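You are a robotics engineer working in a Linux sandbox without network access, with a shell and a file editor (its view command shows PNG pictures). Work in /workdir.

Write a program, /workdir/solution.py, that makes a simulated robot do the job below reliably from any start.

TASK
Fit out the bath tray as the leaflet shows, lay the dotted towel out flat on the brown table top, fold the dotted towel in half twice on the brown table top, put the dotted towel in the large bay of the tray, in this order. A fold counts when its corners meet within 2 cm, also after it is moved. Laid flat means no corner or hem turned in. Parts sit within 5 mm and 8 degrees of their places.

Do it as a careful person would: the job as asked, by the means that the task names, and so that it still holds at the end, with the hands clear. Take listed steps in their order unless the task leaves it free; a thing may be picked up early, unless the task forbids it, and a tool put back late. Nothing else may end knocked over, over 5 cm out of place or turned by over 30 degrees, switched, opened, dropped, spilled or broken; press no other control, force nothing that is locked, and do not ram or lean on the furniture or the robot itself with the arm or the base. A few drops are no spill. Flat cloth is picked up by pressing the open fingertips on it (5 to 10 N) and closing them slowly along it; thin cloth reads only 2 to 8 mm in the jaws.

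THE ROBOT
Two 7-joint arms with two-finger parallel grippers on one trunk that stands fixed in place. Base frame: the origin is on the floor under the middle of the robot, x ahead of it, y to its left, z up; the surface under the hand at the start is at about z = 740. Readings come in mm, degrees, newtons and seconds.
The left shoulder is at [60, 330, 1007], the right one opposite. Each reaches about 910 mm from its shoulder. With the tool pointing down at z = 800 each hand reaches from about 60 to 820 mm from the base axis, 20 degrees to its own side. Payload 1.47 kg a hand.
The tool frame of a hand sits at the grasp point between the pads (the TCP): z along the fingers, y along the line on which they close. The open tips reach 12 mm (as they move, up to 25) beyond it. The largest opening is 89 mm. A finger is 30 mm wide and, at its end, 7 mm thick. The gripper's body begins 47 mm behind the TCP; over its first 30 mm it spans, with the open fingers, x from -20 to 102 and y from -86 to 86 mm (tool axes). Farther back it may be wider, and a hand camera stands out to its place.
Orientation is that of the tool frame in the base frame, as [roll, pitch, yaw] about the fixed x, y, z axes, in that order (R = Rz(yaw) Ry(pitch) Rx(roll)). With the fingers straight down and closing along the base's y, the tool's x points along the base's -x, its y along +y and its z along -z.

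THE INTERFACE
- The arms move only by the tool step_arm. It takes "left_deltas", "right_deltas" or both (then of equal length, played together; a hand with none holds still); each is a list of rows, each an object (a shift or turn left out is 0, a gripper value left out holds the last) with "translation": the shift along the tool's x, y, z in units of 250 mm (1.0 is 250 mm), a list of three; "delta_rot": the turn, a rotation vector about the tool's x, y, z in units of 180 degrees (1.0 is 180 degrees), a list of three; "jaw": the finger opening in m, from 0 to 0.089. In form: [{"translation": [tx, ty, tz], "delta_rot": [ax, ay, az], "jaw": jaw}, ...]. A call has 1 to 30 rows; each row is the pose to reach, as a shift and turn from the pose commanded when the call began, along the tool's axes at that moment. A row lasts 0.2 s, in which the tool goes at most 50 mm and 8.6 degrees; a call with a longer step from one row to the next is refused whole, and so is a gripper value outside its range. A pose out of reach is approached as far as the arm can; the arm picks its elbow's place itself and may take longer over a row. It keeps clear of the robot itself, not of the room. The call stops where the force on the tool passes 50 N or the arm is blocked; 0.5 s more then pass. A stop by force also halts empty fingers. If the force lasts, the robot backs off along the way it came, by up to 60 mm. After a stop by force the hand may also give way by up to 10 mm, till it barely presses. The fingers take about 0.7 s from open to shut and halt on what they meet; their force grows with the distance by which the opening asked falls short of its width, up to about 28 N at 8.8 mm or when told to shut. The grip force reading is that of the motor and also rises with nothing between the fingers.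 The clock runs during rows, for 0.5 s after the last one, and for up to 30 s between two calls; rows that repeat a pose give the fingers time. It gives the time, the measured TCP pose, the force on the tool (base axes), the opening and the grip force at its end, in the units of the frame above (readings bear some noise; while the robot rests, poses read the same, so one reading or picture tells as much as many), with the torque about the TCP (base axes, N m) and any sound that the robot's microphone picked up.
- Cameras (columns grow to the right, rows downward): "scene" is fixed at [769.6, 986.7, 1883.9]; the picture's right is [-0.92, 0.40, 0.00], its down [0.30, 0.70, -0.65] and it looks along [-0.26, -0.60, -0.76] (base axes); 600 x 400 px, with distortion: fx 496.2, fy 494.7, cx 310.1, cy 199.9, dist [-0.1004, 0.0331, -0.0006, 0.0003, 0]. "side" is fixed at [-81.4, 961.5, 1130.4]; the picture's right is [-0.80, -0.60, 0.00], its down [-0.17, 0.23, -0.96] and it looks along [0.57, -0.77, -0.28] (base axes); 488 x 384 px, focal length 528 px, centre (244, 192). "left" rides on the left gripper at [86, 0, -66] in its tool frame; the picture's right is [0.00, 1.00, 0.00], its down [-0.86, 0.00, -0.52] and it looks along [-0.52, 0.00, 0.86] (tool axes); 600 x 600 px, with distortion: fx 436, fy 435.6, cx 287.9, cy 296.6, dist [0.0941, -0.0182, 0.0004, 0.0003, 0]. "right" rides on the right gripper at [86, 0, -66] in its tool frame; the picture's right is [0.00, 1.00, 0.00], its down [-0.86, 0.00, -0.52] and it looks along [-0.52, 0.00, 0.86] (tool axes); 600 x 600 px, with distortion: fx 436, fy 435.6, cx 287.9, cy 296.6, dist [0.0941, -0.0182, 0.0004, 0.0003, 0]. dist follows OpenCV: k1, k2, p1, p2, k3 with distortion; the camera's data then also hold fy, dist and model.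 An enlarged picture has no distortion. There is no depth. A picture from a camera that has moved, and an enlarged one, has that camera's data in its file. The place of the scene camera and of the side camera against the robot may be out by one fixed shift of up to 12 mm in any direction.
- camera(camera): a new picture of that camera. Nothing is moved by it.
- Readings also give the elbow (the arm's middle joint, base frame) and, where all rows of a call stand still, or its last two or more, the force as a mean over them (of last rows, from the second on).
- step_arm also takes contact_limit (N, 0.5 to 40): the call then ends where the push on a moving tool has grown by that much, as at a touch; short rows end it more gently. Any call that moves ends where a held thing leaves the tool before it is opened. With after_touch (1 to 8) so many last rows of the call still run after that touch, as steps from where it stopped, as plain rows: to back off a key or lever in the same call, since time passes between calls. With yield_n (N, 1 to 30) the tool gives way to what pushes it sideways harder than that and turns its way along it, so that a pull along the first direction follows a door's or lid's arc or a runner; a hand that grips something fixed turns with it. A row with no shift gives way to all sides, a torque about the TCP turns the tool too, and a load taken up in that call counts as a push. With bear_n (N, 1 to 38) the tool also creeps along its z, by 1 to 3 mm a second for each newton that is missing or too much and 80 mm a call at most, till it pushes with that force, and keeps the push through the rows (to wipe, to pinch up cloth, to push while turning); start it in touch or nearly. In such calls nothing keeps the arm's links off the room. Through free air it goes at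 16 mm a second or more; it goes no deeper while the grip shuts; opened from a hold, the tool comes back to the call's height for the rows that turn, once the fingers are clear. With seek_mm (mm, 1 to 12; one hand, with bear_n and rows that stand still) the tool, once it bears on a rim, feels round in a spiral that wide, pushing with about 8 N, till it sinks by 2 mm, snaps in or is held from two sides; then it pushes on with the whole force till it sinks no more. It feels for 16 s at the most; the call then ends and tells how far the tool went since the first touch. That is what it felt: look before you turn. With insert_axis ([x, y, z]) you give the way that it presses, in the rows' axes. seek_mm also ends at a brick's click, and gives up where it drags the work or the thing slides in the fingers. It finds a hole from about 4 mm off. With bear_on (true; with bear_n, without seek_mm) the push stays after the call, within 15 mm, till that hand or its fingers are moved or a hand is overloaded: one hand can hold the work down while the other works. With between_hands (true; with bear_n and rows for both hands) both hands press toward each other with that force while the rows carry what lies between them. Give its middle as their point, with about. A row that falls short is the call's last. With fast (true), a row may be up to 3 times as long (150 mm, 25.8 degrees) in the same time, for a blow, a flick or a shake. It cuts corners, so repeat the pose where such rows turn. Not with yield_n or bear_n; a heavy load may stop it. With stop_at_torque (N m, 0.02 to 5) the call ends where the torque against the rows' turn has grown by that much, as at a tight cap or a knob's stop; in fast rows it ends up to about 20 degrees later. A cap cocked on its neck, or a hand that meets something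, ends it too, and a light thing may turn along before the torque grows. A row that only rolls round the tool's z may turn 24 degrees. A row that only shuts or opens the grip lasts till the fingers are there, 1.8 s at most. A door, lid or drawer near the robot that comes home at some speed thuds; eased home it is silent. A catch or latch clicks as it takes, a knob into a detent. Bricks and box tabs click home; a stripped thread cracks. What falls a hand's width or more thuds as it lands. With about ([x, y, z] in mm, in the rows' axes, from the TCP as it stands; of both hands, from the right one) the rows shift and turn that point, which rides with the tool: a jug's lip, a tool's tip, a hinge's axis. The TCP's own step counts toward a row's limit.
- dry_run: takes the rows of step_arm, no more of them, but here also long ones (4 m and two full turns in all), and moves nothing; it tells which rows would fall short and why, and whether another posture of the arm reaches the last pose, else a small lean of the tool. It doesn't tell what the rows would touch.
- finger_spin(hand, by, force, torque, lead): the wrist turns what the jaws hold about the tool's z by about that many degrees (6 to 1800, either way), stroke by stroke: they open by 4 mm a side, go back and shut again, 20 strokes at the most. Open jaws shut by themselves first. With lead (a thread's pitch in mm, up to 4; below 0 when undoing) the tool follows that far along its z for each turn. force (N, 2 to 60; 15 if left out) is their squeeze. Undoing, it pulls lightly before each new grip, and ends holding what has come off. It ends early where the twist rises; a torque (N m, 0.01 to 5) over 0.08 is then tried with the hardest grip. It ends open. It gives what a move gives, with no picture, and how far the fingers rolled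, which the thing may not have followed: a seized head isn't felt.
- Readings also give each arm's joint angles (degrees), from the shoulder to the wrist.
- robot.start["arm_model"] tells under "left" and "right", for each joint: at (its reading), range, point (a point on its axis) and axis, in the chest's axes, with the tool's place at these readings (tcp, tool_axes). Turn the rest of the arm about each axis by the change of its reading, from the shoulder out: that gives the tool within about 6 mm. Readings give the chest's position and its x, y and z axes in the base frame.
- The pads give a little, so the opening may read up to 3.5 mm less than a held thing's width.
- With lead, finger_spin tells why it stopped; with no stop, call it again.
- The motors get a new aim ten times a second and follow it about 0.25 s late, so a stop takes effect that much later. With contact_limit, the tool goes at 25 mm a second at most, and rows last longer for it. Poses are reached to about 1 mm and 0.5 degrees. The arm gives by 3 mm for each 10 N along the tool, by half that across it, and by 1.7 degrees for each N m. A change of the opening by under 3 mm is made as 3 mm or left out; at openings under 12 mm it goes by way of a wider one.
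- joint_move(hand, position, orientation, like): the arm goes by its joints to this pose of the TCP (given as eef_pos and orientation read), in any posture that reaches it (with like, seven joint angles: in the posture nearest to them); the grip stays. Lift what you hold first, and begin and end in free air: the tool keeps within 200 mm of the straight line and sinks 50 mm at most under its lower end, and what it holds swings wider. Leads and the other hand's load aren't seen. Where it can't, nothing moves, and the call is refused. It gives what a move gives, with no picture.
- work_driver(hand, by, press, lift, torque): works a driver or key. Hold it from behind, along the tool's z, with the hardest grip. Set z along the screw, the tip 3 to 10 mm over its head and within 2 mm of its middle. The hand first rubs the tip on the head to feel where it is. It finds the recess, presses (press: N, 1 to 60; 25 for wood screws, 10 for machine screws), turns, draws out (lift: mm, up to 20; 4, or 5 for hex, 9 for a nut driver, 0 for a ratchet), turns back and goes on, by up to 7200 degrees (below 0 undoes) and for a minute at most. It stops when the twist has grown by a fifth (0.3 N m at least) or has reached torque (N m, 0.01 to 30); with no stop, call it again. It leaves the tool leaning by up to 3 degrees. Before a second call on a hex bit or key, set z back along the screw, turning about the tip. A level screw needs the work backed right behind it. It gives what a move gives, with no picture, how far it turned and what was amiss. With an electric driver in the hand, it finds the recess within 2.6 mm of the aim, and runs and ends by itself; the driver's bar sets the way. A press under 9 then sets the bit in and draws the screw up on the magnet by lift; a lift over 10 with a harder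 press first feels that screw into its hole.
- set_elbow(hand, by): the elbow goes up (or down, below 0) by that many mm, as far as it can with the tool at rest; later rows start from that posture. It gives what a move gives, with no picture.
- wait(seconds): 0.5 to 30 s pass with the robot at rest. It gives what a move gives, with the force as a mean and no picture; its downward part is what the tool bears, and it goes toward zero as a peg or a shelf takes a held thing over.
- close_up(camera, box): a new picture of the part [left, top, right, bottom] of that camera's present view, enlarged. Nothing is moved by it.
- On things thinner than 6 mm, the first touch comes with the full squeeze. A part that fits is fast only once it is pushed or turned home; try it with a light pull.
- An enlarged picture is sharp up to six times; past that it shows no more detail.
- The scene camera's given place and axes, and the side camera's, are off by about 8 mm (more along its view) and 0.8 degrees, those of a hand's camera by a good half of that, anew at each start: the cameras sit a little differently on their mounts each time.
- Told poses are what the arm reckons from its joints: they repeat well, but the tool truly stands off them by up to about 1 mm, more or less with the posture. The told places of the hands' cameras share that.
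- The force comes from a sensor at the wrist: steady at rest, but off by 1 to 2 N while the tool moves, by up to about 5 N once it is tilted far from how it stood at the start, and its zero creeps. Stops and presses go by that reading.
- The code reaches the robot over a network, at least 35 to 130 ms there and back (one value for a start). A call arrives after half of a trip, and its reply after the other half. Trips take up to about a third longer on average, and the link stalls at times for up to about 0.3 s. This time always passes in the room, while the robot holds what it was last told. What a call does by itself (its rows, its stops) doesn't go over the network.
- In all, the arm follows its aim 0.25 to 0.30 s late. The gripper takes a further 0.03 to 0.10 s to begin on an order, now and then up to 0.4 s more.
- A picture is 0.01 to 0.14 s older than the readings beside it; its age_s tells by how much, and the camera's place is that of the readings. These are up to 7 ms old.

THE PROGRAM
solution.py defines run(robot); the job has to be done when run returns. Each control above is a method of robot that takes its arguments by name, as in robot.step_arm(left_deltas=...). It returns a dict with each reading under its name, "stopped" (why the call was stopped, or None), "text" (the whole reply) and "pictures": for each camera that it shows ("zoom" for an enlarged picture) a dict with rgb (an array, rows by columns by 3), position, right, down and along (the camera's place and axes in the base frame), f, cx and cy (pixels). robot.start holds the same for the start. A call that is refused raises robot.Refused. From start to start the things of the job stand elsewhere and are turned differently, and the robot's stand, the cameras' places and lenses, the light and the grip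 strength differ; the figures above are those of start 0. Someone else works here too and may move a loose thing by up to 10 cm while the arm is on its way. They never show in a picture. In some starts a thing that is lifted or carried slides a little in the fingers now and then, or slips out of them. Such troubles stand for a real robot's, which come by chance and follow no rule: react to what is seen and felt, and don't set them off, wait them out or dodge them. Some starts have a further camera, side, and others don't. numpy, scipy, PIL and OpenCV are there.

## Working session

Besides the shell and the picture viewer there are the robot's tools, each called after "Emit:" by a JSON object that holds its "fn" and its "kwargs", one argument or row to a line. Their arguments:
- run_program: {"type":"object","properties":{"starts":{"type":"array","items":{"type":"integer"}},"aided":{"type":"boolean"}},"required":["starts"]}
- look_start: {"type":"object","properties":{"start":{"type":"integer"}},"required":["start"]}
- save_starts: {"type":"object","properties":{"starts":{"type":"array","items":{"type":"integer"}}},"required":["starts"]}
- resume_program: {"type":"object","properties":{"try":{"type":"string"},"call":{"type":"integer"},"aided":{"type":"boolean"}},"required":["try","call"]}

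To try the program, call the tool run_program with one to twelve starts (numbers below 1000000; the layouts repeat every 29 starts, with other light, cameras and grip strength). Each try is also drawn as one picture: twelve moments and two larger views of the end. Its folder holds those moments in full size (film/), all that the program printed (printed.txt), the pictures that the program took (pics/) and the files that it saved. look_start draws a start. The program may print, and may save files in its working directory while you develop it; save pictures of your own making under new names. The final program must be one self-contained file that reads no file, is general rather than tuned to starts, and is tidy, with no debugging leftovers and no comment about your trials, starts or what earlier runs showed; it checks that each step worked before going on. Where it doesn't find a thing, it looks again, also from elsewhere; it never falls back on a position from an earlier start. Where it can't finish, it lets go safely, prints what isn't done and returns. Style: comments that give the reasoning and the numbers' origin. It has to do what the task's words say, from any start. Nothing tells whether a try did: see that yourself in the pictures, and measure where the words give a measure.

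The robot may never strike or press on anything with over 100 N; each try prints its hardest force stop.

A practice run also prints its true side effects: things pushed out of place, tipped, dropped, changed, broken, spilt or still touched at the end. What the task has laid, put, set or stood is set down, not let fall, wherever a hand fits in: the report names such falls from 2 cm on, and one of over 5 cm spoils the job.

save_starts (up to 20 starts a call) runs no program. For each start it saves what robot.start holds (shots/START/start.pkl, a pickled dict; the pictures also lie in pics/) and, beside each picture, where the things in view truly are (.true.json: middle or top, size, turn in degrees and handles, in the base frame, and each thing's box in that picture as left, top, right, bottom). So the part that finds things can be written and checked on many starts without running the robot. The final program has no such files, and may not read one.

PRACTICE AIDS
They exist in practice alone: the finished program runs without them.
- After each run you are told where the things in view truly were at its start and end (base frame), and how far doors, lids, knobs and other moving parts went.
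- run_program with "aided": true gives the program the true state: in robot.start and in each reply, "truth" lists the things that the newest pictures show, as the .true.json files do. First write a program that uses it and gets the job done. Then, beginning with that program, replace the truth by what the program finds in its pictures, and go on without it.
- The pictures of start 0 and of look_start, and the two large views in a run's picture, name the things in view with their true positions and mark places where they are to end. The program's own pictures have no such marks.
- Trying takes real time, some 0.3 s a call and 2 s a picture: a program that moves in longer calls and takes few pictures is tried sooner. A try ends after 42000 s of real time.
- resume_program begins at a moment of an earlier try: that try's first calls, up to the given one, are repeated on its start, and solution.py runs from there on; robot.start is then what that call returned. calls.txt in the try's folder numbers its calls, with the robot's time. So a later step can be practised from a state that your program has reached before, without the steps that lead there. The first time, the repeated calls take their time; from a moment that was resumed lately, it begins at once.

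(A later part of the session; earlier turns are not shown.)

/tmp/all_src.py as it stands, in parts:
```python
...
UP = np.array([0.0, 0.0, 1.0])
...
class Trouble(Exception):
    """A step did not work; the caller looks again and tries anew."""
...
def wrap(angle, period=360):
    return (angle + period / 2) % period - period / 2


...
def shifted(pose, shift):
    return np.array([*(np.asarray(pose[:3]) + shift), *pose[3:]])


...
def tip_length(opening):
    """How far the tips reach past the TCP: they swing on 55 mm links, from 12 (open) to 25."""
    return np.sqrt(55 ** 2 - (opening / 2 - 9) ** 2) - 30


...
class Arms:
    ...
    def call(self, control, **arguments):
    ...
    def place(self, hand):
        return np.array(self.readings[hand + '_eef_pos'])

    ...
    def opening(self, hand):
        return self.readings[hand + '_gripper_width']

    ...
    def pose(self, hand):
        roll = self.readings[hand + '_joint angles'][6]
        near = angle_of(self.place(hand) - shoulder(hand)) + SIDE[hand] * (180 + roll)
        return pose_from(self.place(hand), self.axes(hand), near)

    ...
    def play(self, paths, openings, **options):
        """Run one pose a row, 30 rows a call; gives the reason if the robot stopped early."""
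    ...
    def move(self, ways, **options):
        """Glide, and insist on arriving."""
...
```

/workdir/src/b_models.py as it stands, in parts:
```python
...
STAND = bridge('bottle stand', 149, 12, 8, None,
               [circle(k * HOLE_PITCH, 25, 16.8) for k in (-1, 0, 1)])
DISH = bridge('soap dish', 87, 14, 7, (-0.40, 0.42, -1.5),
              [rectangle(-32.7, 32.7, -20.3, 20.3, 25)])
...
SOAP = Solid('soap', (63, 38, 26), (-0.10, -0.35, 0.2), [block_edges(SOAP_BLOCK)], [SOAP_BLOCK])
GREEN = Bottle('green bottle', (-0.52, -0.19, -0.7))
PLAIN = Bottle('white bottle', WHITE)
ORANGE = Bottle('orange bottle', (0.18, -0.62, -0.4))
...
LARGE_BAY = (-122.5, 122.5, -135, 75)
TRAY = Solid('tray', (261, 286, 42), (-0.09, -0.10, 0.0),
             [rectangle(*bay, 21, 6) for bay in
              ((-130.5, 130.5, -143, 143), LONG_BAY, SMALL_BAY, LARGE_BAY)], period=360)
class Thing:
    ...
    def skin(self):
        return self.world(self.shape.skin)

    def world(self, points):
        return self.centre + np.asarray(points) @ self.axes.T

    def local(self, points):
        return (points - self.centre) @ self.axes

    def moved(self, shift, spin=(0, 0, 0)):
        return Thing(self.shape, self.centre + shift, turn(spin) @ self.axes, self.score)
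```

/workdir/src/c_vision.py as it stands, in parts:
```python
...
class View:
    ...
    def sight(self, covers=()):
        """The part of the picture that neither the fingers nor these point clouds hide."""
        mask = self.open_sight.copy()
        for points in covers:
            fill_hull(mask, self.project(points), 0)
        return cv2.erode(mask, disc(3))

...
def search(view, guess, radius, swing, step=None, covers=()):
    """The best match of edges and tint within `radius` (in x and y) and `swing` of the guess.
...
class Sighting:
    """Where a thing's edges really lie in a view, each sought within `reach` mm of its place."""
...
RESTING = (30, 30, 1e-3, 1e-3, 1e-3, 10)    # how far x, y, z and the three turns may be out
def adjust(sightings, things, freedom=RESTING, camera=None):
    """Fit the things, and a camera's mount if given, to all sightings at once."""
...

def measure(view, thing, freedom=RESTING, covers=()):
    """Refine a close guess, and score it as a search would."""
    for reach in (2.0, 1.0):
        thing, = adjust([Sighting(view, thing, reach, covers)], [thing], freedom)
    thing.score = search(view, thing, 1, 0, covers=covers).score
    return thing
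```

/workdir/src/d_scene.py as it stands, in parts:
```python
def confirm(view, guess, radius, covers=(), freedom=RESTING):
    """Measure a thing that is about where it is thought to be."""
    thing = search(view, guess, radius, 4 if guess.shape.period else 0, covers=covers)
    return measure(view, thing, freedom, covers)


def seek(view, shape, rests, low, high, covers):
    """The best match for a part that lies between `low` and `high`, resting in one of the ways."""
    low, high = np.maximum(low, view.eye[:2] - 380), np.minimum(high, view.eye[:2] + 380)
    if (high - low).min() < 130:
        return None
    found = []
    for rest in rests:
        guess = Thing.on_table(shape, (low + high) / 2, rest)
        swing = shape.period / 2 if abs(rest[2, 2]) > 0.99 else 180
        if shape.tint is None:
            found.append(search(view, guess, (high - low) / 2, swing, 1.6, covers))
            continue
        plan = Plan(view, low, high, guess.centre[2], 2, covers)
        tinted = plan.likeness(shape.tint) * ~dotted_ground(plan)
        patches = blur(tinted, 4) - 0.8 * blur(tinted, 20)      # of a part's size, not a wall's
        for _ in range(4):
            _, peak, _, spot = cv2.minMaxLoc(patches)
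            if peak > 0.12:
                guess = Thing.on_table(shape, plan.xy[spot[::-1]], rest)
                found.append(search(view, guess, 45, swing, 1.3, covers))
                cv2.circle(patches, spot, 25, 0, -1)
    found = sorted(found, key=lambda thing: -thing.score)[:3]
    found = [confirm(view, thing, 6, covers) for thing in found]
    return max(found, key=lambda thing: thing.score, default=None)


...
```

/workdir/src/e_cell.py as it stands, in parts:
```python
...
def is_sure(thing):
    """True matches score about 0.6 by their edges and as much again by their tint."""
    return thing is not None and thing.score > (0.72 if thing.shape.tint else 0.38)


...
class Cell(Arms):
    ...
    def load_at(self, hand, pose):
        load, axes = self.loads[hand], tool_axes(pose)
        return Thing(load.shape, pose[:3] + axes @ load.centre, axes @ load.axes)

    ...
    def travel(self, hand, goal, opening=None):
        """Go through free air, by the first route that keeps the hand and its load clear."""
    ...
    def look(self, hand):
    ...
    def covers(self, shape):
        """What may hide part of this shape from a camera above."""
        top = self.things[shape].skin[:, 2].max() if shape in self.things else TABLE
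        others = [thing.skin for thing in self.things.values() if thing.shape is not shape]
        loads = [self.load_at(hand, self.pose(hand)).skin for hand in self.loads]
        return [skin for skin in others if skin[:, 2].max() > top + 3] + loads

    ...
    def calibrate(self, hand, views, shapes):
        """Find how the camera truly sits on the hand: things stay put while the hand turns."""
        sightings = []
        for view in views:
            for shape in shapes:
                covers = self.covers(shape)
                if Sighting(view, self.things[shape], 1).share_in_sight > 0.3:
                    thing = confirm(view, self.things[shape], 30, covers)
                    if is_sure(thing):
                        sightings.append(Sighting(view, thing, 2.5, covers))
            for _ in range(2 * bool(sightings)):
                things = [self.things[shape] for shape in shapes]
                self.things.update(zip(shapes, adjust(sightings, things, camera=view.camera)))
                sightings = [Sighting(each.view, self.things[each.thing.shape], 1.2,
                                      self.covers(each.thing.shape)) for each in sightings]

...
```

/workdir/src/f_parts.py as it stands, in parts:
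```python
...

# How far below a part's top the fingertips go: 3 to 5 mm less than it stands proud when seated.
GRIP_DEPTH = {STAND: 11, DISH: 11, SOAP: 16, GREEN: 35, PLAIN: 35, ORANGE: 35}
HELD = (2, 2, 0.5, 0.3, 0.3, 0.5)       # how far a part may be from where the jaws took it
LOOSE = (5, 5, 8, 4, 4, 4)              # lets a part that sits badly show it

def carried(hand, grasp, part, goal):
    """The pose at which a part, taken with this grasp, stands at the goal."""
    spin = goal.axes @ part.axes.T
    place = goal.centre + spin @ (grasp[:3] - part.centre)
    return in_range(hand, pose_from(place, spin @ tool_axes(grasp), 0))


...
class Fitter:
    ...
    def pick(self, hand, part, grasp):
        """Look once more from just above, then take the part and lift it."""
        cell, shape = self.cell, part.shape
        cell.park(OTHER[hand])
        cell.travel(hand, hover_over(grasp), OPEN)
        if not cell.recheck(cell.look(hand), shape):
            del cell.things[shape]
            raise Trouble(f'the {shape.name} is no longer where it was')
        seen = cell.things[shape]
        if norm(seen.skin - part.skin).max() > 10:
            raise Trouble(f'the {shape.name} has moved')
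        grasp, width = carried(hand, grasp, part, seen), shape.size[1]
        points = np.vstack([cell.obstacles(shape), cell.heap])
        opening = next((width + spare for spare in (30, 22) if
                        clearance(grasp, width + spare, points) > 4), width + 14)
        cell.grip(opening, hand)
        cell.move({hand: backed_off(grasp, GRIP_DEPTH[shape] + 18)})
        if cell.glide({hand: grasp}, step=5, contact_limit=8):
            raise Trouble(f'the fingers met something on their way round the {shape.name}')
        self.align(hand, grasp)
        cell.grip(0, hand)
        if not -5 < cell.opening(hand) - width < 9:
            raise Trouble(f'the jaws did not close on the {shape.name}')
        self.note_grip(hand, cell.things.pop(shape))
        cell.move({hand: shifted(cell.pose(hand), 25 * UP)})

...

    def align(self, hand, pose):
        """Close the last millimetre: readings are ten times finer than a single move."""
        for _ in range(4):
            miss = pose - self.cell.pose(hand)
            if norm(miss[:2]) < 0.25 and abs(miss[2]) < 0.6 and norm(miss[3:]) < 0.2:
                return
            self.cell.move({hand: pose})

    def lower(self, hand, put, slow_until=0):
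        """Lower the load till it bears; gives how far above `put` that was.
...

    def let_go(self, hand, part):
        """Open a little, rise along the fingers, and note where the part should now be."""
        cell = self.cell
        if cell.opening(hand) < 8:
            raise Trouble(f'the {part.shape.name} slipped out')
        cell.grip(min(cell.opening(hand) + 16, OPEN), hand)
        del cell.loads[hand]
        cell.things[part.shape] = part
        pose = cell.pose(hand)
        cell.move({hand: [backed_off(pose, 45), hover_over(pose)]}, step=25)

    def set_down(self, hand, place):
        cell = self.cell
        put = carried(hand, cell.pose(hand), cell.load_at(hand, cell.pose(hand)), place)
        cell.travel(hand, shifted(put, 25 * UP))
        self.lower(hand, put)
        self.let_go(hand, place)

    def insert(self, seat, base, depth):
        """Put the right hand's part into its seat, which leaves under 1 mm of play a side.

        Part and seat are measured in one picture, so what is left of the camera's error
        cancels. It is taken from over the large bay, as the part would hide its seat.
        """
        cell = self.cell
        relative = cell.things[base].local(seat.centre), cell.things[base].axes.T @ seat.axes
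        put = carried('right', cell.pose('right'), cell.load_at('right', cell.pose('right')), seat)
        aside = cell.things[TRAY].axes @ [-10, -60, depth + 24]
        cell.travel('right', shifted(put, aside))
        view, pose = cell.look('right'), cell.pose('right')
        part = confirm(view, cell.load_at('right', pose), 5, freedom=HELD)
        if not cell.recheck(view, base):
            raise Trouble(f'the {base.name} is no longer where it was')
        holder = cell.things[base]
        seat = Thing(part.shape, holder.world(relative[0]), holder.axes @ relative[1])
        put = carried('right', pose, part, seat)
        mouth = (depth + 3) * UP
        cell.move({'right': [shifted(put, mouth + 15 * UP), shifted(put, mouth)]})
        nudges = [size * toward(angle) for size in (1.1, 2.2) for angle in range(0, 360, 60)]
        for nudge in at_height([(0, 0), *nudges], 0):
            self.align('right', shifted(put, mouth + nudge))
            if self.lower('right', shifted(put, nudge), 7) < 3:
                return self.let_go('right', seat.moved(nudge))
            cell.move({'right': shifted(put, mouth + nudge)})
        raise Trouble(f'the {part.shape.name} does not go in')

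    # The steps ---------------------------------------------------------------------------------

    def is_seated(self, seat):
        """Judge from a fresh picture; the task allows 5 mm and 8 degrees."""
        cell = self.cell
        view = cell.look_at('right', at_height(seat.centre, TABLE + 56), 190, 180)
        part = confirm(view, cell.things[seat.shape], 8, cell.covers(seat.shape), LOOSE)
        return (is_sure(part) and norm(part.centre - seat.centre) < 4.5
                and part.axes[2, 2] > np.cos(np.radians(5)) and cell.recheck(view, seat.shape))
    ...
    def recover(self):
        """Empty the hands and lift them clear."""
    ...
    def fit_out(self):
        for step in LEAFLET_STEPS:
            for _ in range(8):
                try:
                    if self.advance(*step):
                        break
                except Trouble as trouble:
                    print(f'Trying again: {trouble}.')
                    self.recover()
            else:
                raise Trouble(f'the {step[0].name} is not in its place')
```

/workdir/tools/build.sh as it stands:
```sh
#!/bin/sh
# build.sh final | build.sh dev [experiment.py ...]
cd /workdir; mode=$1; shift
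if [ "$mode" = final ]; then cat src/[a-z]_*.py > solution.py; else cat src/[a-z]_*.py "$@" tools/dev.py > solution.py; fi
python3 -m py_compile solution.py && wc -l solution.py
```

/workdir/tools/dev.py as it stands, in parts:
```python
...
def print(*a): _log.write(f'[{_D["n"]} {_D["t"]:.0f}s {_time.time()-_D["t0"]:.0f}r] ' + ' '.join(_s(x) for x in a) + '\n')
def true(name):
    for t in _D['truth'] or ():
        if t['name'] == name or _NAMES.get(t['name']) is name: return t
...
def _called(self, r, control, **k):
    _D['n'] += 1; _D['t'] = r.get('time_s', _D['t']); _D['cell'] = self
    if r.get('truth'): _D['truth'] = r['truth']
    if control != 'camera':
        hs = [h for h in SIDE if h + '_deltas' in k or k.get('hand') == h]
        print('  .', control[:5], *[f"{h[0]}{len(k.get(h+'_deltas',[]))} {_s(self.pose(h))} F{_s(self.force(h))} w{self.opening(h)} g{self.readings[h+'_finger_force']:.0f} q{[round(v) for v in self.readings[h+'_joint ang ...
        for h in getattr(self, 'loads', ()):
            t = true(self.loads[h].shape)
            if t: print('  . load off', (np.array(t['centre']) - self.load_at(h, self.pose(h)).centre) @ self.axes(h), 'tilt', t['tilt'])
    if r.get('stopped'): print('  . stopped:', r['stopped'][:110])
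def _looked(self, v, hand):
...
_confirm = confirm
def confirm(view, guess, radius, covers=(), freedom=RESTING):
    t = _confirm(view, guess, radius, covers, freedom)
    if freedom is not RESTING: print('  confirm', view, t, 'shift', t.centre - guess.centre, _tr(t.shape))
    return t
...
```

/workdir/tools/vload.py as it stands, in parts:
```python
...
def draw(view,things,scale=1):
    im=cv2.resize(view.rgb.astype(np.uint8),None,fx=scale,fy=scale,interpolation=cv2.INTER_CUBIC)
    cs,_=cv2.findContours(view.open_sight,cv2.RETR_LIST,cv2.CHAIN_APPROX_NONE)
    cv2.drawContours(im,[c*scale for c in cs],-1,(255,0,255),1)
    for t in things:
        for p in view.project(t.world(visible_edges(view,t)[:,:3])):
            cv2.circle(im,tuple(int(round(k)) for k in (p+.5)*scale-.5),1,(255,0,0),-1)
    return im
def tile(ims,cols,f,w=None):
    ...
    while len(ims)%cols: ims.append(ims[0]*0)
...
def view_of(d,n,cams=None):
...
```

```bash
cd /workdir && python3 - <<'EOF'
import re
def sub(f,a,b,c=1):
    s=open(f).read(); assert a in s,(f,a); open(f,'w').write(s.replace(a,b,c))
sub('src/b_models.py',"(-0.09, -0.10, 0.0)","(-0.05, -0.08, -0.1)")
sub('src/c_vision.py','''    """Refine a close guess, and score it as a search would."""
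    for reach in (2.0, 1.0):
        thing, = adjust([Sighting(view, thing, reach, covers)], [thing], freedom)
    thing.score = search(view, thing, 1, 0, covers=covers).score
    return thing''','''    """Refine a close guess, and score the part of it that is in sight.

    With less than the share `least` in sight, the rest counts against it.
    """
    for reach in (2.0, 1.0):
        sighting = Sighting(view, thing, reach, covers)
        thing, = adjust([sighting], [thing], freedom)
    score = search(view, thing, 1, 0, covers=covers).score
    thing.score = score / max(sighting.share_in_sight, least)
    return thing''')
sub('src/c_vision.py',"def measure(view, thing, freedom=RESTING, covers=()):","def measure(view, thing, covers, freedom, least):")
sub('src/d_scene.py',"covers=(), freedom=RESTING):","covers=(), freedom=RESTING, least=0.6):")
sub('src/d_scene.py',"measure(view, thing, freedom, covers)","measure(view, thing, covers, freedom, least)")
sub('src/d_scene.py',"confirm(view, thing, 6, covers)","confirm(view, thing, 6, covers, least=0.9)")
sub('src/e_cell.py',"thing = confirm(view, self.things[shape], 30, covers)","thing = confirm(view, self.things[shape], 30, covers, least=0.45)")
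f='src/f_parts.py'
sub(f,'''# How far below a part's top the fingertips go: 3 to 5 mm less than it stands proud when seated.
GRIP_DEPTH = {STAND: 11, DISH: 11, SOAP: 16, GREEN: 35, PLAIN: 35, ORANGE: 35}
HELD = (2, 2, 0.5, 0.3, 0.3, 0.5)       # how far a part may be from where the jaws took it
''','''# How far below a part's top the fingertips go. It leaves some 22 mm of pad for a part that
# slides; the price is that the part sinks the last 2 to 10 mm into its seat by itself.
GRIP_DEPTH = {STAND: 23, DISH: 23, SOAP: 21, GREEN: 48, PLAIN: 48, ORANGE: 48}
HELD = (1, 1, 4, 0.3, 1.5, 0.5)         # how far a part may be from where the jaws took it
''')
sub(f,"        self.align(hand, grasp)\n","")
s=open(f).read()
a=s.index("    def align("); b=s.index("    def let_go(")
s=s[:a]+'''    def lower(self, hand, put, step):
        """Lower the load toward `put` till it bears; gives how far above `put` it stopped.

        A stop acts a good row late, and each millimetre too far presses with 3 N.
        """
        heights = np.arange(0, self.cell.place(hand)[2] - put[2] - step / 2, step)[::-1]
        path = [shifted(put, height * UP) for height in heights]
        self.cell.play({hand: path}, [None] * len(path), contact_limit=5)
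        return self.cell.place(hand)[2] - put[2]

'''+s[b:]
s=s.replace("        self.lower(hand, put)\n","        self.lower(hand, shifted(put, -2 * UP), 2.5)\n")
a=s.index("    def insert("); b=s.index("    # The steps")
s=s[:a]+'''    def sight_seat(self, seat, base, depth):
        """Measure the held part and its seat in one picture, so that the camera's error cancels.

        The picture is taken from over the large bay, as the part would hide its seat.
        """
        cell = self.cell
        holder = cell.things[base]
        put = carried('right', cell.pose('right'), cell.load_at('right', cell.pose('right')), seat)
        cell.travel('right', shifted(put, cell.things[TRAY].axes @ [-10, -65, depth + 30]))
        view, load = cell.look('right'), cell.load_at('right', cell.pose('right'))
        part = max((confirm(view, load.moved(-slide * UP), 3, freedom=HELD)
                    for slide in (0, 5, 10, 15)), key=lambda thing: thing.score)
        seen = confirm(view, holder, 5, cell.covers(base), least=0.1)
        if not is_sure(seen):
            raise Trouble(f'the {base.name} is no longer where it was')
        return part, seat.moved(seen.world(holder.local(seat.centre)) - seat.centre,
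                                UP * wrap(seen.yaw - holder.yaw))

    def insert(self, seat, base, depth):
        """Put the right hand's part into its seat, which leaves under 1 mm of play a side."""
        cell = self.cell
        part, seat = self.sight_seat(seat, base, depth)
        mouth = shifted(carried('right', cell.pose('right'), part, seat), depth * UP)
        rim = cell.things[base].skin[:, 2].max()
        way_in = min(depth + 1, mouth[2] - tip_length(cell.opening('right')) - rim - 1)
        cell.move({'right': shifted(mouth, 18 * UP)})
        self.lower('right', shifted(mouth, 5 * UP), 3)
        if self.lower('right', shifted(mouth, -4 * UP), 1.5) > 2:
            self.feel_in()
        if self.lower('right', shifted(mouth, -way_in * UP), 3) > way_in - 2:
            raise Trouble(f'the {part.shape.name} does not go in')
        self.let_go('right', seat)

    def feel_in(self):
        self.cell.call('step_arm', right_deltas=[{}] * 3, bear_n=6, seek_mm=4)

'''+s[b:]
s=s.replace('''                except Trouble as trouble:
                    print(f'Trying again: {trouble}.')
                    self.recover()
''','''                except Trouble as trouble:
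                    print(f'Trying again: {trouble}.')
                    self.recover()
''')
open(f,'w').write(s)
sub('tools/dev.py','''def confirm(view, guess, radius, covers=(), freedom=RESTING):
    t = _confirm(view, guess, radius, covers, freedom)
    if freedom is not RESTING:''','''def confirm(view, guess, radius, covers=(), freedom=RESTING, least=0.6):
    t = _confirm(view, guess, radius, covers, freedom, least)
    if freedom is not RESTING or least < 0.2:''')
sub('tools/dev.py',"    if r.get('stopped'): print('  . stopped:', r['stopped'][:110])","    if r.get('stopped'): print('  . stopped:', r['stopped'][:90])\n    if 'seek_mm' in k: print('  seek:', r['text'][:400].split('time_s')[0])")
EOF
cat > /tmp/sub.py <<'EOF'
def sub(f,a,b,c=1):
    f='/workdir/'+f; s=open(f).read(); assert a in s,(f,a); open(f,'w').write(s.replace(a,b,c))
def between(f,a,b,new):
    f='/workdir/'+f; s=open(f).read(); i=s.index(a); j=s.index(b,i+1) if b else len(s); open(f,'w').write(s[:i]+new+s[j:])
EOF
cp /tmp/sub.py tools/sub.py; tools/build.sh dev
```

```text
1323 solution.py
```

Emit:
{"fn": "run_program", "kwargs": {
  "starts": [0,2,10,22,24,26],
  "aided": true
}}

```text
start 0: the program ran to its end; ended at 179 s after 86 calls; force stops 0; side effects: none; picture: runs/008_start0/film.png
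truly, at the start (base frame, mm): bottle stand middle [387.0, 312.0, 765.0], turned 120.0 degrees; small shampoo bottle middle [572.0, 503.0, 785.0], turned -98.0 degrees; small conditioner bottle middle [422.0, 605.0, 785.0], turned 71.0 degrees; small body wash bottle middle [437.0, 496.0, 785.0], turned 69.0 degrees; blue soap dish middle [529.0, 281.0, 765.0], turned 45.0 degrees; yuzu soap middle [503.0, 422.0, 753.0], turned 2.0 degrees; dotted towel middle [505.0, 148.0, 762.0], its own corners [[503.0, 128.0, 741.0], [618.0, 114.0, 748.0], [429.0, 98.0, 772.0], [340.0, 139.0, 741.0]], 22% lying open; brown table top top [640.0, 50.0, 740.0], turned -90.0 degrees; large bay of the tray top [475.0, -280.0, 746.0], turned -90.0 degrees; leaflet middle [765.0, -68.0, 873.0], turned -94.0 degrees; cypress bath tray middle [475.0, -250.0, 761.0], turned -90.0 degrees
truly, at the end (base frame, mm): bottle stand middle [522.0, -142.0, 771.0], turned 90.0 degrees; small shampoo bottle middle [572.0, 503.0, 785.0], turned -98.0 degrees; small conditioner bottle middle [422.0, 605.0, 785.0], turned 71.0 degrees; small body wash bottle middle [386.0, -257.0, 762.0], turned -153.0 degrees; blue soap dish middle [529.0, 281.0, 765.0], turned 45.0 degrees; yuzu soap middle [503.0, 422.0, 753.0], turned 2.0 degrees; dotted towel middle [505.0, 148.0, 762.0], its own corners [[503.0, 128.0, 741.0], [618.0, 114.0, 748.0], [429.0, 98.0, 772.0], [340.0, 139.0, 741.0]], 22% lying open; brown table top top [640.0, 50.0, 740.0], turned -90.0 degrees; large bay of the tray top [475.0, -280.0, 746.0], turned -90.0 degrees; cypress bath tray middle [475.0, -250.0, 761.0], turned -90.0 degrees; leaflet middle [765.0, -68.0, 873.0], turned -94.0 degrees

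start 2: the program ran to its end; ended at 164 s after 86 calls; force stops 0; side effects: none; picture: runs/008_start2/film.png
truly, at the start (base frame, mm): bottle stand middle [430.0, 383.0, 765.0], turned 119.0 degrees; small shampoo bottle middle [240.0, 450.0, 785.0], turned 43.0 degrees; small conditioner bottle middle [472.0, 263.0, 785.0], turned 93.0 degrees; small body wash bottle middle [322.0, 480.0, 785.0], turned 105.0 degrees; blue soap dish middle [708.0, 456.0, 765.0], turned -17.0 degrees; yuzu soap middle [423.0, 525.0, 753.0], turned -126.0 degrees; dotted towel middle [379.0, 52.0, 763.0], its own corners [[408.0, 62.0, 741.0], [503.0, 31.0, 752.0], [308.0, -28.0, 781.0], [230.0, 4.0, 741.0]], 23% lying open; brown table top top [540.0, 50.0, 740.0], turned -90.0 degrees; large bay of the tray top [375.0, -280.0, 746.0], turned -90.0 degrees; cypress bath tray middle [375.0, -250.0, 761.0], turned -90.0 degrees; leaflet middle [717.0, 99.0, 873.0], turned -87.0 degrees
truly, at the end (base frame, mm): bottle stand middle [423.0, -142.0, 771.0], turned 90.0 degrees; small shampoo bottle middle [240.0, 450.0, 785.0], turned 43.0 degrees; small conditioner bottle middle [472.0, 263.0, 785.0], turned 93.0 degrees; small body wash bottle middle [298.0, -146.0, 775.0], turned 115.0 degrees; blue soap dish middle [708.0, 456.0, 765.0], turned -17.0 degrees; yuzu soap middle [423.0, 525.0, 753.0], turned -126.0 degrees; dotted towel middle [379.0, 52.0, 763.0], its own corners [[408.0, 62.0, 741.0], [503.0, 31.0, 752.0], [308.0, -28.0, 781.0], [230.0, 4.0, 741.0]], 23% lying open; brown table top top [540.0, 50.0, 740.0], turned -90.0 degrees; large bay of the tray top [375.0, -280.0, 746.0], turned -90.0 degrees; cypress bath tray middle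 [375.0, -250.0, 761.0], turned -90.0 degrees; leaflet middle [717.0, 99.0, 873.0], turned -87.0 degrees

start 10: the program ran to its end; ended at 166 s after 86 calls; force stops 0; side effects: none; picture: runs/008_start10/film.png
truly, at the start (base frame, mm): bottle stand middle [406.0, 431.0, 765.0], turned 99.0 degrees; small shampoo bottle middle [357.0, 284.0, 785.0], turned -132.0 degrees; small conditioner bottle middle [367.0, 171.0, 785.0], turned 108.0 degrees; small body wash bottle middle [614.0, 226.0, 785.0], turned 38.0 degrees; blue soap dish middle [747.0, 184.0, 765.0], turned -18.0 degrees; yuzu soap middle [534.0, 188.0, 753.0], turned -9.0 degrees; dotted towel middle [429.0, -46.0, 762.0], its own corners [[433.0, -50.0, 741.0], [547.0, -91.0, 749.0], [334.0, -64.0, 766.0], [267.0, -65.0, 741.0]], 23% lying open; brown table top top [590.0, -100.0, 740.0], turned -90.0 degrees; large bay of the tray top [425.0, -430.0, 746.0], turned -90.0 degrees; cypress bath tray middle [425.0, -400.0, 761.0], turned -90.0 degrees; leaflet middle [713.0, -130.0, 873.0], turned -87.0 degrees; folded blue t-shirt middle [422.0, 975.0, 771.0], turned -89.0 degrees; folded blue t-shirt middle [425.0, 980.0, 750.0], turned -91.0 degrees
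truly, at the end (base frame, mm): bottle stand middle [472.0, -291.0, 771.0], turned 90.0 degrees; small shampoo bottle middle [357.0, 284.0, 785.0], turned -132.0 degrees; small conditioner bottle middle [367.0, 171.0, 785.0], turned 108.0 degrees; small body wash bottle middle [342.0, -288.0, 777.0], turned -163.0 degrees; blue soap dish middle [747.0, 184.0, 765.0], turned -18.0 degrees; yuzu soap middle [534.0, 188.0, 753.0], turned -9.0 degrees; dotted towel middle [429.0, -46.0, 762.0], its own corners [[433.0, -50.0, 741.0], [547.0, -91.0, 749.0], [334.0, -64.0, 766.0], [267.0, -65.0, 741.0]], 23% lying open; brown table top top [590.0, -100.0, 740.0], turned -90.0 degrees; large bay of the tray top [425.0, -430.0, 746.0], turned -90.0 degrees; cypress bath tray middle [425.0, -400.0, 761.0], turned -90.0 degrees; leaflet middle [713.0, -130.0, 873.0], turned -87.0 degrees

start 22: the program ran to its end; ended at 152 s after 73 calls; force stops 0; side effects: none; picture: runs/008_start22/film.png
truly, at the start (base frame, mm): bottle stand middle [528.0, 181.0, 765.0], turned -92.0 degrees; small shampoo bottle middle [689.0, 30.0, 785.0], turned 103.0 degrees; small conditioner bottle middle [804.0, 296.0, 785.0], turned -24.0 degrees; small body wash bottle middle [537.0, 283.0, 785.0], turned -93.0 degrees; blue soap dish middle [497.0, 82.0, 765.0], turned 50.0 degrees; yuzu soap middle [689.0, 264.0, 753.0], turned 99.0 degrees; dotted towel middle [613.0, -132.0, 763.0], its own corners [[629.0, -132.0, 741.0], [741.0, -152.0, 752.0], [527.0, -165.0, 761.0], [445.0, -146.0, 742.0]], 22% lying open; brown table top top [740.0, -150.0, 740.0], turned -90.0 degrees; large bay of the tray top [575.0, -480.0, 746.0], turned -90.0 degrees; cypress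 bath tray middle [575.0, -450.0, 761.0], turned -90.0 degrees
truly, at the end (base frame, mm): bottle stand middle [622.0, -341.0, 771.0], turned -89.0 degrees; small shampoo bottle middle [689.0, 30.0, 785.0], turned 103.0 degrees; small conditioner bottle middle [804.0, 296.0, 785.0], turned -24.0 degrees; small body wash bottle middle [497.0, -337.0, 776.0], turned 58.0 degrees; blue soap dish middle [497.0, 82.0, 765.0], turned 50.0 degrees; yuzu soap middle [689.0, 264.0, 753.0], turned 99.0 degrees; dotted towel middle [613.0, -132.0, 763.0], its own corners [[629.0, -132.0, 741.0], [741.0, -152.0, 752.0], [527.0, -165.0, 761.0], [445.0, -146.0, 742.0]], 22% lying open; brown table top top [740.0, -150.0, 740.0], turned -90.0 degrees; large bay of the tray top [575.0, -480.0, 746.0], turned -90.0 degrees; cypress bath tray middle [575.0, -450.0, 761.0], turned -90.0 degrees; leaflet middle [855.0, -91.0, 873.0], turned -86.0 degrees

start 24: the program ran to its end; ended at 180 s after 86 calls; force stops 0; side effects: none; picture: runs/008_start24/film.png
truly, at the start (base frame, mm): bottle stand middle [533.0, 400.0, 765.0], turned 122.0 degrees; small shampoo bottle middle [861.0, 359.0, 785.0], turned -18.0 degrees; small conditioner bottle middle [663.0, 379.0, 785.0], turned -130.0 degrees; small body wash bottle middle [695.0, 509.0, 785.0], turned 144.0 degrees; blue soap dish middle [818.0, 467.0, 765.0], turned 9.0 degrees; yuzu soap middle [636.0, 228.0, 753.0], turned 20.0 degrees; dotted towel middle [575.0, 48.0, 759.0], its own corners [[601.0, 49.0, 741.0], [673.0, -35.0, 752.0], [469.0, 57.0, 748.0], [416.0, 105.0, 741.0]], 25% lying open; brown table top top [740.0, 0.0, 740.0], turned -90.0 degrees; large bay of the tray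 top [575.0, -330.0, 746.0], turned -90.0 degrees; cypress bath tray middle [575.0, -300.0, 761.0], turned -90.0 degrees
truly, at the end (base frame, mm): bottle stand middle [622.0, -193.0, 771.0], turned 90.0 degrees; small shampoo bottle middle [861.0, 359.0, 785.0], turned -18.0 degrees; small conditioner bottle middle [663.0, 379.0, 785.0], turned -130.0 degrees; small body wash bottle middle [574.0, -192.0, 791.0], turned 115.0 degrees; blue soap dish middle [818.0, 467.0, 765.0], turned 9.0 degrees; yuzu soap middle [636.0, 228.0, 753.0], turned 20.0 degrees; dotted towel middle [575.0, 48.0, 759.0], its own corners [[601.0, 49.0, 741.0], [673.0, -35.0, 752.0], [469.0, 57.0, 748.0], [416.0, 105.0, 741.0]], 25% lying open; brown table top top [740.0, 0.0, 740.0], turned -90.0 degrees; large bay of the tray top [575.0, -330.0, 746.0], turned -90.0 degrees; cypress bath tray middle [575.0, -300.0, 761.0], turned -90.0 degrees; leaflet middle [969.0, -31.0, 873.0], turned -90.0 degrees

start 26: the program ran to its end; ended at 143 s after 73 calls; force stops 0; side effects: none; picture: runs/008_start26/film.png
truly, at the start (base frame, mm): bottle stand middle [401.0, 242.0, 765.0], turned -117.0 degrees; small shampoo bottle middle [460.0, 375.0, 785.0], turned 163.0 degrees; small conditioner bottle middle [631.0, 419.0, 785.0], turned 152.0 degrees; small body wash bottle middle [619.0, 313.0, 785.0], turned 110.0 degrees; blue soap dish middle [450.0, 474.0, 765.0], turned -14.0 degrees; yuzu soap middle [536.0, 279.0, 753.0], turned 129.0 degrees; dotted towel middle [477.0, 4.0, 762.0], its own corners [[489.0, 9.0, 741.0], [602.0, -14.0, 752.0], [402.0, -54.0, 767.0], [342.0, -68.0, 741.0]], 21% lying open; brown table top top [640.0, -50.0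, 740.0], turned -90.0 degrees; large bay of the tray top [475.0, -380.0, 746.0], turned -90.0 degrees; cypress bath tray middle [475.0, -350.0, 761.0], turned -90.0 degrees; leaflet middle [804.0, -154.0, 873.0], turned -72.0 degrees
truly, at the end (base frame, mm): bottle stand middle [522.0, -242.0, 771.0], turned -91.0 degrees; small shampoo bottle middle [460.0, 375.0, 785.0], turned 163.0 degrees; small conditioner bottle middle [631.0, 419.0, 785.0], turned 152.0 degrees; small body wash bottle middle [398.0, -235.0, 775.0], turned 95.0 degrees; blue soap dish middle [450.0, 474.0, 765.0], turned -14.0 degrees; yuzu soap middle [536.0, 279.0, 753.0], turned 129.0 degrees; dotted towel middle [477.0, 4.0, 762.0], its own corners [[489.0, 9.0, 741.0], [602.0, -14.0, 752.0], [402.0, -54.0, 767.0], [342.0, -68.0, 741.0]], 21% lying open; brown table top top [640.0, -50.0, 740.0], turned -90.0 degrees; large bay of the tray top [475.0, -380.0, 746.0], turned -90.0 degrees; cypress bath tray middle [475.0, -350.0, 761.0], turned -90.0 degrees; leaflet middle [804.0, -154.0, 873.0], turned -72.0 degrees
```

```bash
cd /workdir && for s in 0 24; do echo "## $s"; sed -n '/> insert/,$p' runs/008_start$s/log.txt | sed 's/ q\[.*//' | awk '/> pick/{p=0} /> insert/{p=1} p' | cut -c1-230 | head -62; done
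```

```text
## 0
[46 107s 357r] > insert <bottle stand [522.0,-141.4,771.0] y-0.1 t0.0 s0.00> tray 36
[47 109s 363r]   . step_ r8 [511.8,-206.1,861.2,-179.9,0.2,0.1] F[0.0,0.1,-0.5] w51.7 g28
[47 109s 363r]   . load off [0.8,-0.1,0.3] tilt 0
[48 109s 364r]   look right view13
[48 109s 365r]   confirm view13 <bottle stand [512.2,-205.5,837.0] y-0.0 t0.5 s0.84> shift [0.0,0.5,-0.3] true[513.0,-206.0,837.0] y180.0 t0
[48 109s 365r]   confirm view13 <bottle stand [511.2,-207.6,831.7] y0.2 t0.1 s0.49> shift [-1.0,-1.6,-0.6] true[513.0,-206.0,837.0] y180.0 t0
[48 109s 365r]   confirm view13 <bottle stand [510.4,-209.3,827.4] y0.2 t0.2 s0.44> shift [-1.7,-3.2,0.1] true[513.0,-206.0,837.0] y180.0 t0
[48 109s 365r]   confirm view13 <bottle stand [509.0,-208.3,822.6] y2.8 t0.2 s0.37> shift [-3.2,-2.3,0.3] true[513.0,-206.0,837.0] y180.0 t0
[48 109s 366r]   confirm view13 <tray [474.4,-249.2,761.0] y-0.2 t0.0 s1.29> shift [-0.3,0.1,-0.0] true[475.0,-250.0,761.0] y0.0 t0
[49 112s 372r]   . step_ r2 [521.6,-141.6,849.4,-180.4,0.5,-0.0] F[0.1,-0.3,-0.4] w51.7 g28
[49 112s 372r]   . load off [0.9,0.4,0.5] tilt 0
[50 113s 375r]   . step_ r4 [521.0,-141.7,836.0,-179.9,0.5,0.0] F[0.1,-0.2,-0.4] w51.7 g28
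[50 113s 375r]   . load off [0.5,0.3,0.1] tilt 0
[50 113s 375r]   lowered to -0.2
[51 115s 380r]   . step_ r6 [521.9,-141.8,828.2,-180.4,1.1,-0.1] F[-1.7,-0.8,2.1] w51.7 g28
[51 115s 380r]   . load off [0.4,0.2,0.3] tilt 1
[51 115s 380r]   lowered to 1.0
[52 117s 385r]   . step_ r8 [520.6,-141.8,804.9,-179.9,0.5,0.0] F[-0.1,-0.1,-0.5] w51.7 g28
[52 117s 385r]   . load off [0.9,0.2,0.0] tilt 0
[52 117s 385r]   lowered to -0.5
[53 118s 388r]   . step_ r1 [520.7,-141.8,804.9,-179.9,0.5,0.0] F[0.0,-0.1,0.0] w67.6 g0
[53 118s 388r]   . load off [0.7,0.2,10.0] tilt 0
[54 120s 391r]   . step_ r4 [520.5,-142.3,875.2,-179.9,0.5,0.0] F[0.1,-0.4,-0.1] w67.6 g0
[55 121s 394r]   . step_ r1 [534.3,-141.0,892.1,-179.9,-0.0,0.2] F[0.0,-0.2,-0.1] w88.3 g0
[56 121s 395r]   look right view14
[56 121s 395r]   confirm view14 <bottle stand [520.5,-141.9,770.0] y0.1 t0.4 s0.71> shift [-1.4,-0.5,-1.0] true[522.0,-142.0,771.0] y180.0 t0
[56 121s 396r]   recheck True <bottle stand [520.9,-141.8,771.0] y0.1 t0.0 s0.70> true[522.0,-142.0,771.0] y180.0 t0
[56 121s 396r] SEATED <bottle stand [522.0,-141.4,771.0] y-0.1 t0.0 s0.00> true[522.0,-142.0,771.0] y180.0 t0
[76 165s 496r] > insert <green bottle [472.5,-141.9,791.0] y0.1 t0.0 s0.00> bottle stand 50
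[77 168s 507r]   . step_ r8 [462.8,-206.9,892.7,-150.0,-0.2,0.1] F[0.2,0.1,-0.5] w30.8 g26
[77 168s 507r]   . load off [-0.1,0.3,0.7] tilt 0
[78 168s 509r]   look right view17
[78 168s 509r]   confirm view17 <green bottle [460.7,-207.6,871.4] y-0.0 t0.4 s0.62> shift [-2.3,-0.9,-0.3] true[463.0,-207.0,871.0] y131.0 t0
[78 168s 509r]   confirm view17 <green bottle [460.3,-209.0,867.9] y-0.1 t1.5 s0.59> shift [-2.6,-2.3,1.2] true[463.0,-207.0,871.0] y131.0 t0
[78 168s 510r]   confirm view17 <green bottle [458.4,-210.4,862.0] y-0.0 t1.8 s0.69> shift [-4.6,-3.7,0.3] true[463.0,-207.0,871.0] y131.0 t0
[78 168s 510r]   confirm view17 <green bottle [460.3,-207.6,857.7] y-0.0 t0.7 s0.59> shift [-2.6,-0.9,1.0] true[463.0,-207.0,871.0] y131.0 t0
[78 168s 510r]   confirm view17 <bottle stand [522.0,-141.2,771.0] y0.6 t0.0 s0.71> shift [1.0,0.6,-0.0] true[522.0,-142.0,771.0] y180.0 t0
[79 169s 516r]   . step_ r2 [477.3,-136.3,889.9,-149.4,1.9,0.3] F[-0.1,0.2,-0.9] w30.8 g27
[79 169s 516r]   . load off [-0.7,0.7,-0.1] tilt 2
[80 171s 523r]   . step_ r4 [476.1,-139.8,876.3,-149.5,1.3,0.5] F[0.0,0.1,-0.4] w30.8 g28
[80 171s 523r]   . load off [-1.0,0.0,0.3] tilt 2
[80 171s 523r]   lowered to -0.5
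[81 173s 532r]   . step_ r6 [477.3,-137.9,868.1,-148.9,1.6,-0.1] F[0.1,0.0,-0.5] w30.8 g27
[81 173s 532r]   . load off [-0.2,0.1,0.1] tilt 2
[81 173s 532r]   lowered to 0.3
[82 174s 538r]   . step_ r15 [477.9,-138.5,862.3,-149.5,1.8,0.3] F[-0.1,-0.4,0.5] w30.8 g27
[82 174s 538r]   . load off [-1.1,0.3,0.3] tilt 2
[82 174s 538r]   . stopped: stopped in row 4 (right hand): the force on the tool changed by as much as was asked; the 
[82 174s 538r]   lowered to 40.7
[83 175s 545r]   . step_ r1 [477.1,-138.0,862.2,-149.5,1.8,0.3] F[0.1,-0.1,-0.1] w46.7 g0
[83 175s 545r]   . load off [-82.4,35.8,61.2] tilt 122
[84 177s 550r]   . step_ r3 [476.4,-138.9,907.0,-149.5,1.8,0.3] F[0.1,-0.1,-0.3] w46.7 g0
[85 178s 555r]   . step_ r5 [484.0,-141.6,893.2,-180.3,-0.3,0.1] F[0.0,-0.1,0.1] w88.7 g0
[86 178s 556r]   look right view18
[86 178s 556r]   confirm view18 <green bottle [470.6,-142.1,792.3] y0.1 t0.9 s-0.16> shift [-2.9,-0.5,1.3] true[386.0,-257.0,762.0] y-63.0 t90
[86 178s 556r] NOT SEATED <green bottle [472.5,-141.9,791.0] y0.1 t0.0 s0.00> true[386.0,-257.0,762.0] y-63.0 t90
[86 178s 557r] Trying again: no hand can take the green bottle where it stands.
[86 178s 557r] > recover
[86 178s 558r] Trying again: no hand can take the green bottle where it stands.
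[86 178s 558r] > recover
[86 178s 558r] Trying again: no hand can take the green bottle where it stands.
[86 178s 558r] > recover
## 24
[46 107s 370r] > insert <bottle stand [621.7,-191.1,771.0] y0.1 t0.0 s0.00> tray 36
[47 109s 377r]   . step_ r8 [611.7,-256.4,860.2,-180.1,0.1,-0.1] F[0.2,-0.2,-0.4] w51.7 g28
[47 109s 377r]   . load off [1.2,0.6,0.0] tilt 0
[48 109s 379r]   look right view13
[48 109s 379r]   confirm view13 <bottle stand [611.9,-256.1,835.9] y-0.2 t0.4 s0.85> shift [0.1,0.4,-0.1] true[613.0,-257.0,836.0] y180.0 t0
[48 109s 379r]   confirm view13 <bottle stand [610.5,-257.7,831.6] y0.2 t0.7 s0.58> shift [-1.4,-1.3,0.6] true[613.0,-257.0,836.0] y180.0 t0
[48 109s 379r]   confirm view13 <bottle stand [608.9,-260.1,824.6] y-0.2 t0.1 s0.47> shift [-2.9,-3.7,-1.4] true[613.0,-257.0,836.0] y180.0 t0
[48 109s 379r]   confirm view13 <bottle stand [609.5,-258.1,821.5] y2.9 t0.1 s0.42> shift [-2.3,-1.6,0.5] true[613.0,-257.0,836.0] y180.0 t0
[48 109s 380r]   confirm view13 <tray [573.6,-298.9,761.0] y0.0 t0.0 s1.05> shift [-1.1,0.3,-0.0] true[575.0,-300.0,761.0] y0.0 t0
[49 112s 387r]   . step_ r2 [620.2,-189.7,849.1,-179.7,0.4,-0.3] F[0.0,-0.5,-0.3] w51.7 g27
[49 112s 387r]   . load off [0.5,0.2,-0.1] tilt 0
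[50 114s 390r]   . step_ r4 [620.8,-191.5,836.3,-179.7,0.3,-0.3] F[0.2,-0.2,-0.3] w51.7 g27
[50 114s 390r]   . load off [1.0,0.4,0.1] tilt 0
[50 114s 390r]   lowered to 0.0
[51 116s 395r]   . step_ r6 [620.2,-191.1,827.3,-179.7,0.3,-0.3] F[0.1,-0.1,-0.3] w51.7 g28
[51 116s 395r]   . load off [0.6,0.8,0.1] tilt 0
[51 116s 395r]   lowered to 0.0
[52 118s 399r]   . step_ r7 [620.3,-191.4,805.4,-180.1,0.8,-0.4] F[0.0,0.1,-0.3] w51.7 g28
[52 118s 399r]   . load off [0.3,0.4,0.2] tilt 1
[52 118s 399r]   lowered to 0.0
[53 118s 402r]   . step_ r1 [620.3,-191.4,805.4,-180.1,0.8,-0.4] F[0.0,-0.3,0.1] w67.6 g0
[53 118s 402r]   . load off [0.1,1.4,10.2] tilt 0
[54 120s 404r]   . step_ r3 [619.4,-190.7,874.9,-180.2,0.9,-0.4] F[0.1,-0.4,-0.1] w67.6 g0
[55 120s 406r]   . step_ r1 [634.0,-191.9,892.7,-180.2,-0.2,-0.1] F[-0.1,-0.7,0.0] w88.3 g0
[56 120s 407r]   look right view14
[56 120s 407r]   confirm view14 <bottle stand [620.1,-192.1,770.5] y0.2 t0.5 s0.76> shift [-0.6,-1.2,-0.5] true[621.0,-193.0,771.0] y180.0 t0
[56 120s 408r]   recheck True <bottle stand [620.1,-191.9,771.0] y0.2 t0.0 s0.74> true[621.0,-193.0,771.0] y180.0 t0
[56 120s 408r] SEATED <bottle stand [621.7,-191.1,771.0] y0.1 t0.0 s0.00> true[621.0,-193.0,771.0] y180.0 t0
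[76 165s 513r] > insert <green bottle [571.7,-192.1,791.0] y-14.8 t0.0 s0.00> bottle stand 50
[77 167s 526r]   . step_ r8 [561.3,-257.1,893.4,-164.7,-0.3,0.2] F[0.4,-0.5,-0.8] w30.8 g28
[77 167s 526r]   . load off [0.0,1.2,-0.3] tilt 0
[78 167s 528r]   look right view17
[78 167s 528r]   confirm view17 <green bottle [558.8,-257.5,871.4] y-14.7 t0.8 s0.58> shift [-2.9,-0.6,-0.3] true[562.0,-258.0,872.0] y204.0 t0
[78 167s 528r]   confirm view17 <green bottle [559.3,-257.3,868.5] y-14.7 t2.1 s0.58> shift [-2.3,-0.4,1.8] true[562.0,-258.0,872.0] y204.0 t0
[78 167s 528r]   confirm view17 <green bottle [559.3,-257.3,862.0] y-14.7 t0.4 s0.62> shift [-2.4,-0.5,0.3] true[562.0,-258.0,872.0] y204.0 t0
[78 167s 528r]   confirm view17 <green bottle [557.3,-254.5,855.8] y-14.7 t0.8 s0.52> shift [-4.4,2.4,-0.9] true[562.0,-258.0,872.0] y204.0 t0
[78 167s 528r]   confirm view17 <bottle stand [620.7,-191.8,771.0] y0.6 t0.0 s0.70> shift [0.5,0.2,-0.0] true[621.0,-193.0,771.0] y180.0 t0
[79 169s 536r]   . step_ r2 [574.2,-191.1,890.8,-164.4,0.4,0.2] F[0.4,-0.3,-0.5] w30.8 g28
[79 169s 536r]   . load off [-0.1,1.1,0.1] tilt 1
[80 170s 543r]   . step_ r4 [574.2,-192.7,877.4,-164.4,-0.2,0.5] F[0.3,-0.7,-0.4] w30.8 g28
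[80 170s 543r]   . load off [0.2,0.7,-0.3] tilt 0
[80 170s 543r]   lowered to 0.0
[81 172s 553r]   . step_ r6 [574.3,-192.1,868.1,-164.4,0.4,0.7] F[0.5,-0.5,-0.5] w30.8 g28
[81 172s 553r]   . load off [-0.0,0.3,0.4] tilt 1
[81 172s 553r]   lowered to -0.3
[82 176s 574r]   . step_ r15 [573.7,-192.4,821.1,-164.4,-0.2,0.5] F[0.5,-0.4,-0.6] w30.8 g28
[82 176s 574r]   . load off [-0.3,0.9,0.4] tilt 0
[82 176s 574r]   . stopped: stopped in row 15 (right hand): the force on the tool changed by as much as was asked; the
[82 176s 574r]   lowered to -0.5
[83 177s 579r]   . step_ r1 [573.7,-192.4,821.1,-164.4,-0.2,0.5] F[0.5,-0.3,-0.1] w46.7 g0
[83 177s 579r]   . load off [-0.1,-0.0,8.4] tilt 0
[84 178s 582r]   . step_ r3 [573.5,-192.3,875.3,-164.4,-0.1,0.5] F[0.3,-0.6,0.1] w46.7 g0
[85 180s 586r]   . step_ r3 [583.2,-192.6,893.0,-179.9,-0.1,-0.1] F[0.2,-0.3,0.1] w88.7 g0
[86 180s 587r]   look right view18
[86 180s 588r]   confirm view18 <green bottle [575.1,-192.1,790.0] y0.1 t2.0 s0.58> shift [2.8,0.2,-1.0] true[574.0,-192.0,791.0] y205.0 t0
[86 180s 588r] NOT SEATED <green bottle [571.7,-192.1,791.0] y0.2 t0.0 s0.00> true[574.0,-192.0,791.0] y205.0 t0
[86 180s 588r] Trying again: no hand can take the green bottle where it stands.
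[86 180s 588r] > recover
[86 180s 588r] Trying again: no hand can take the green bottle where it stands.
[86 180s 588r] > recover
[86 180s 589r] Trying again: no hand can take the green bottle where it stands.
[86 180s 589r] > recover
```

```bash
cd /workdir && cat > /tmp/t1.py <<'EOF'
exec(open('/workdir/tools/vload.py').read())
ims=[]
v=view_of('008_start0',16); ims.append(draw(v,[v.things[GREEN]]))
v=view_of('008_start0',17); ims.append(draw(v,[v.things[STAND],v.loads['right']]))
v=view_of('008_start24',17); ims.append(draw(v,[v.things[STAND],v.loads['right']]))
v=view_of('008_start24',18); ims.append(draw(v,[v.things[STAND],v.true[GREEN]]))
tile(ims,2,'/tmp/v/a.png')
EOF
python3 /tmp/t1.py; grep -h -A3 "seek" runs/008_*/log.txt | sed 's/ q\[.*//' | cut -c1-400 | head -20
```

```text
(no output)
```

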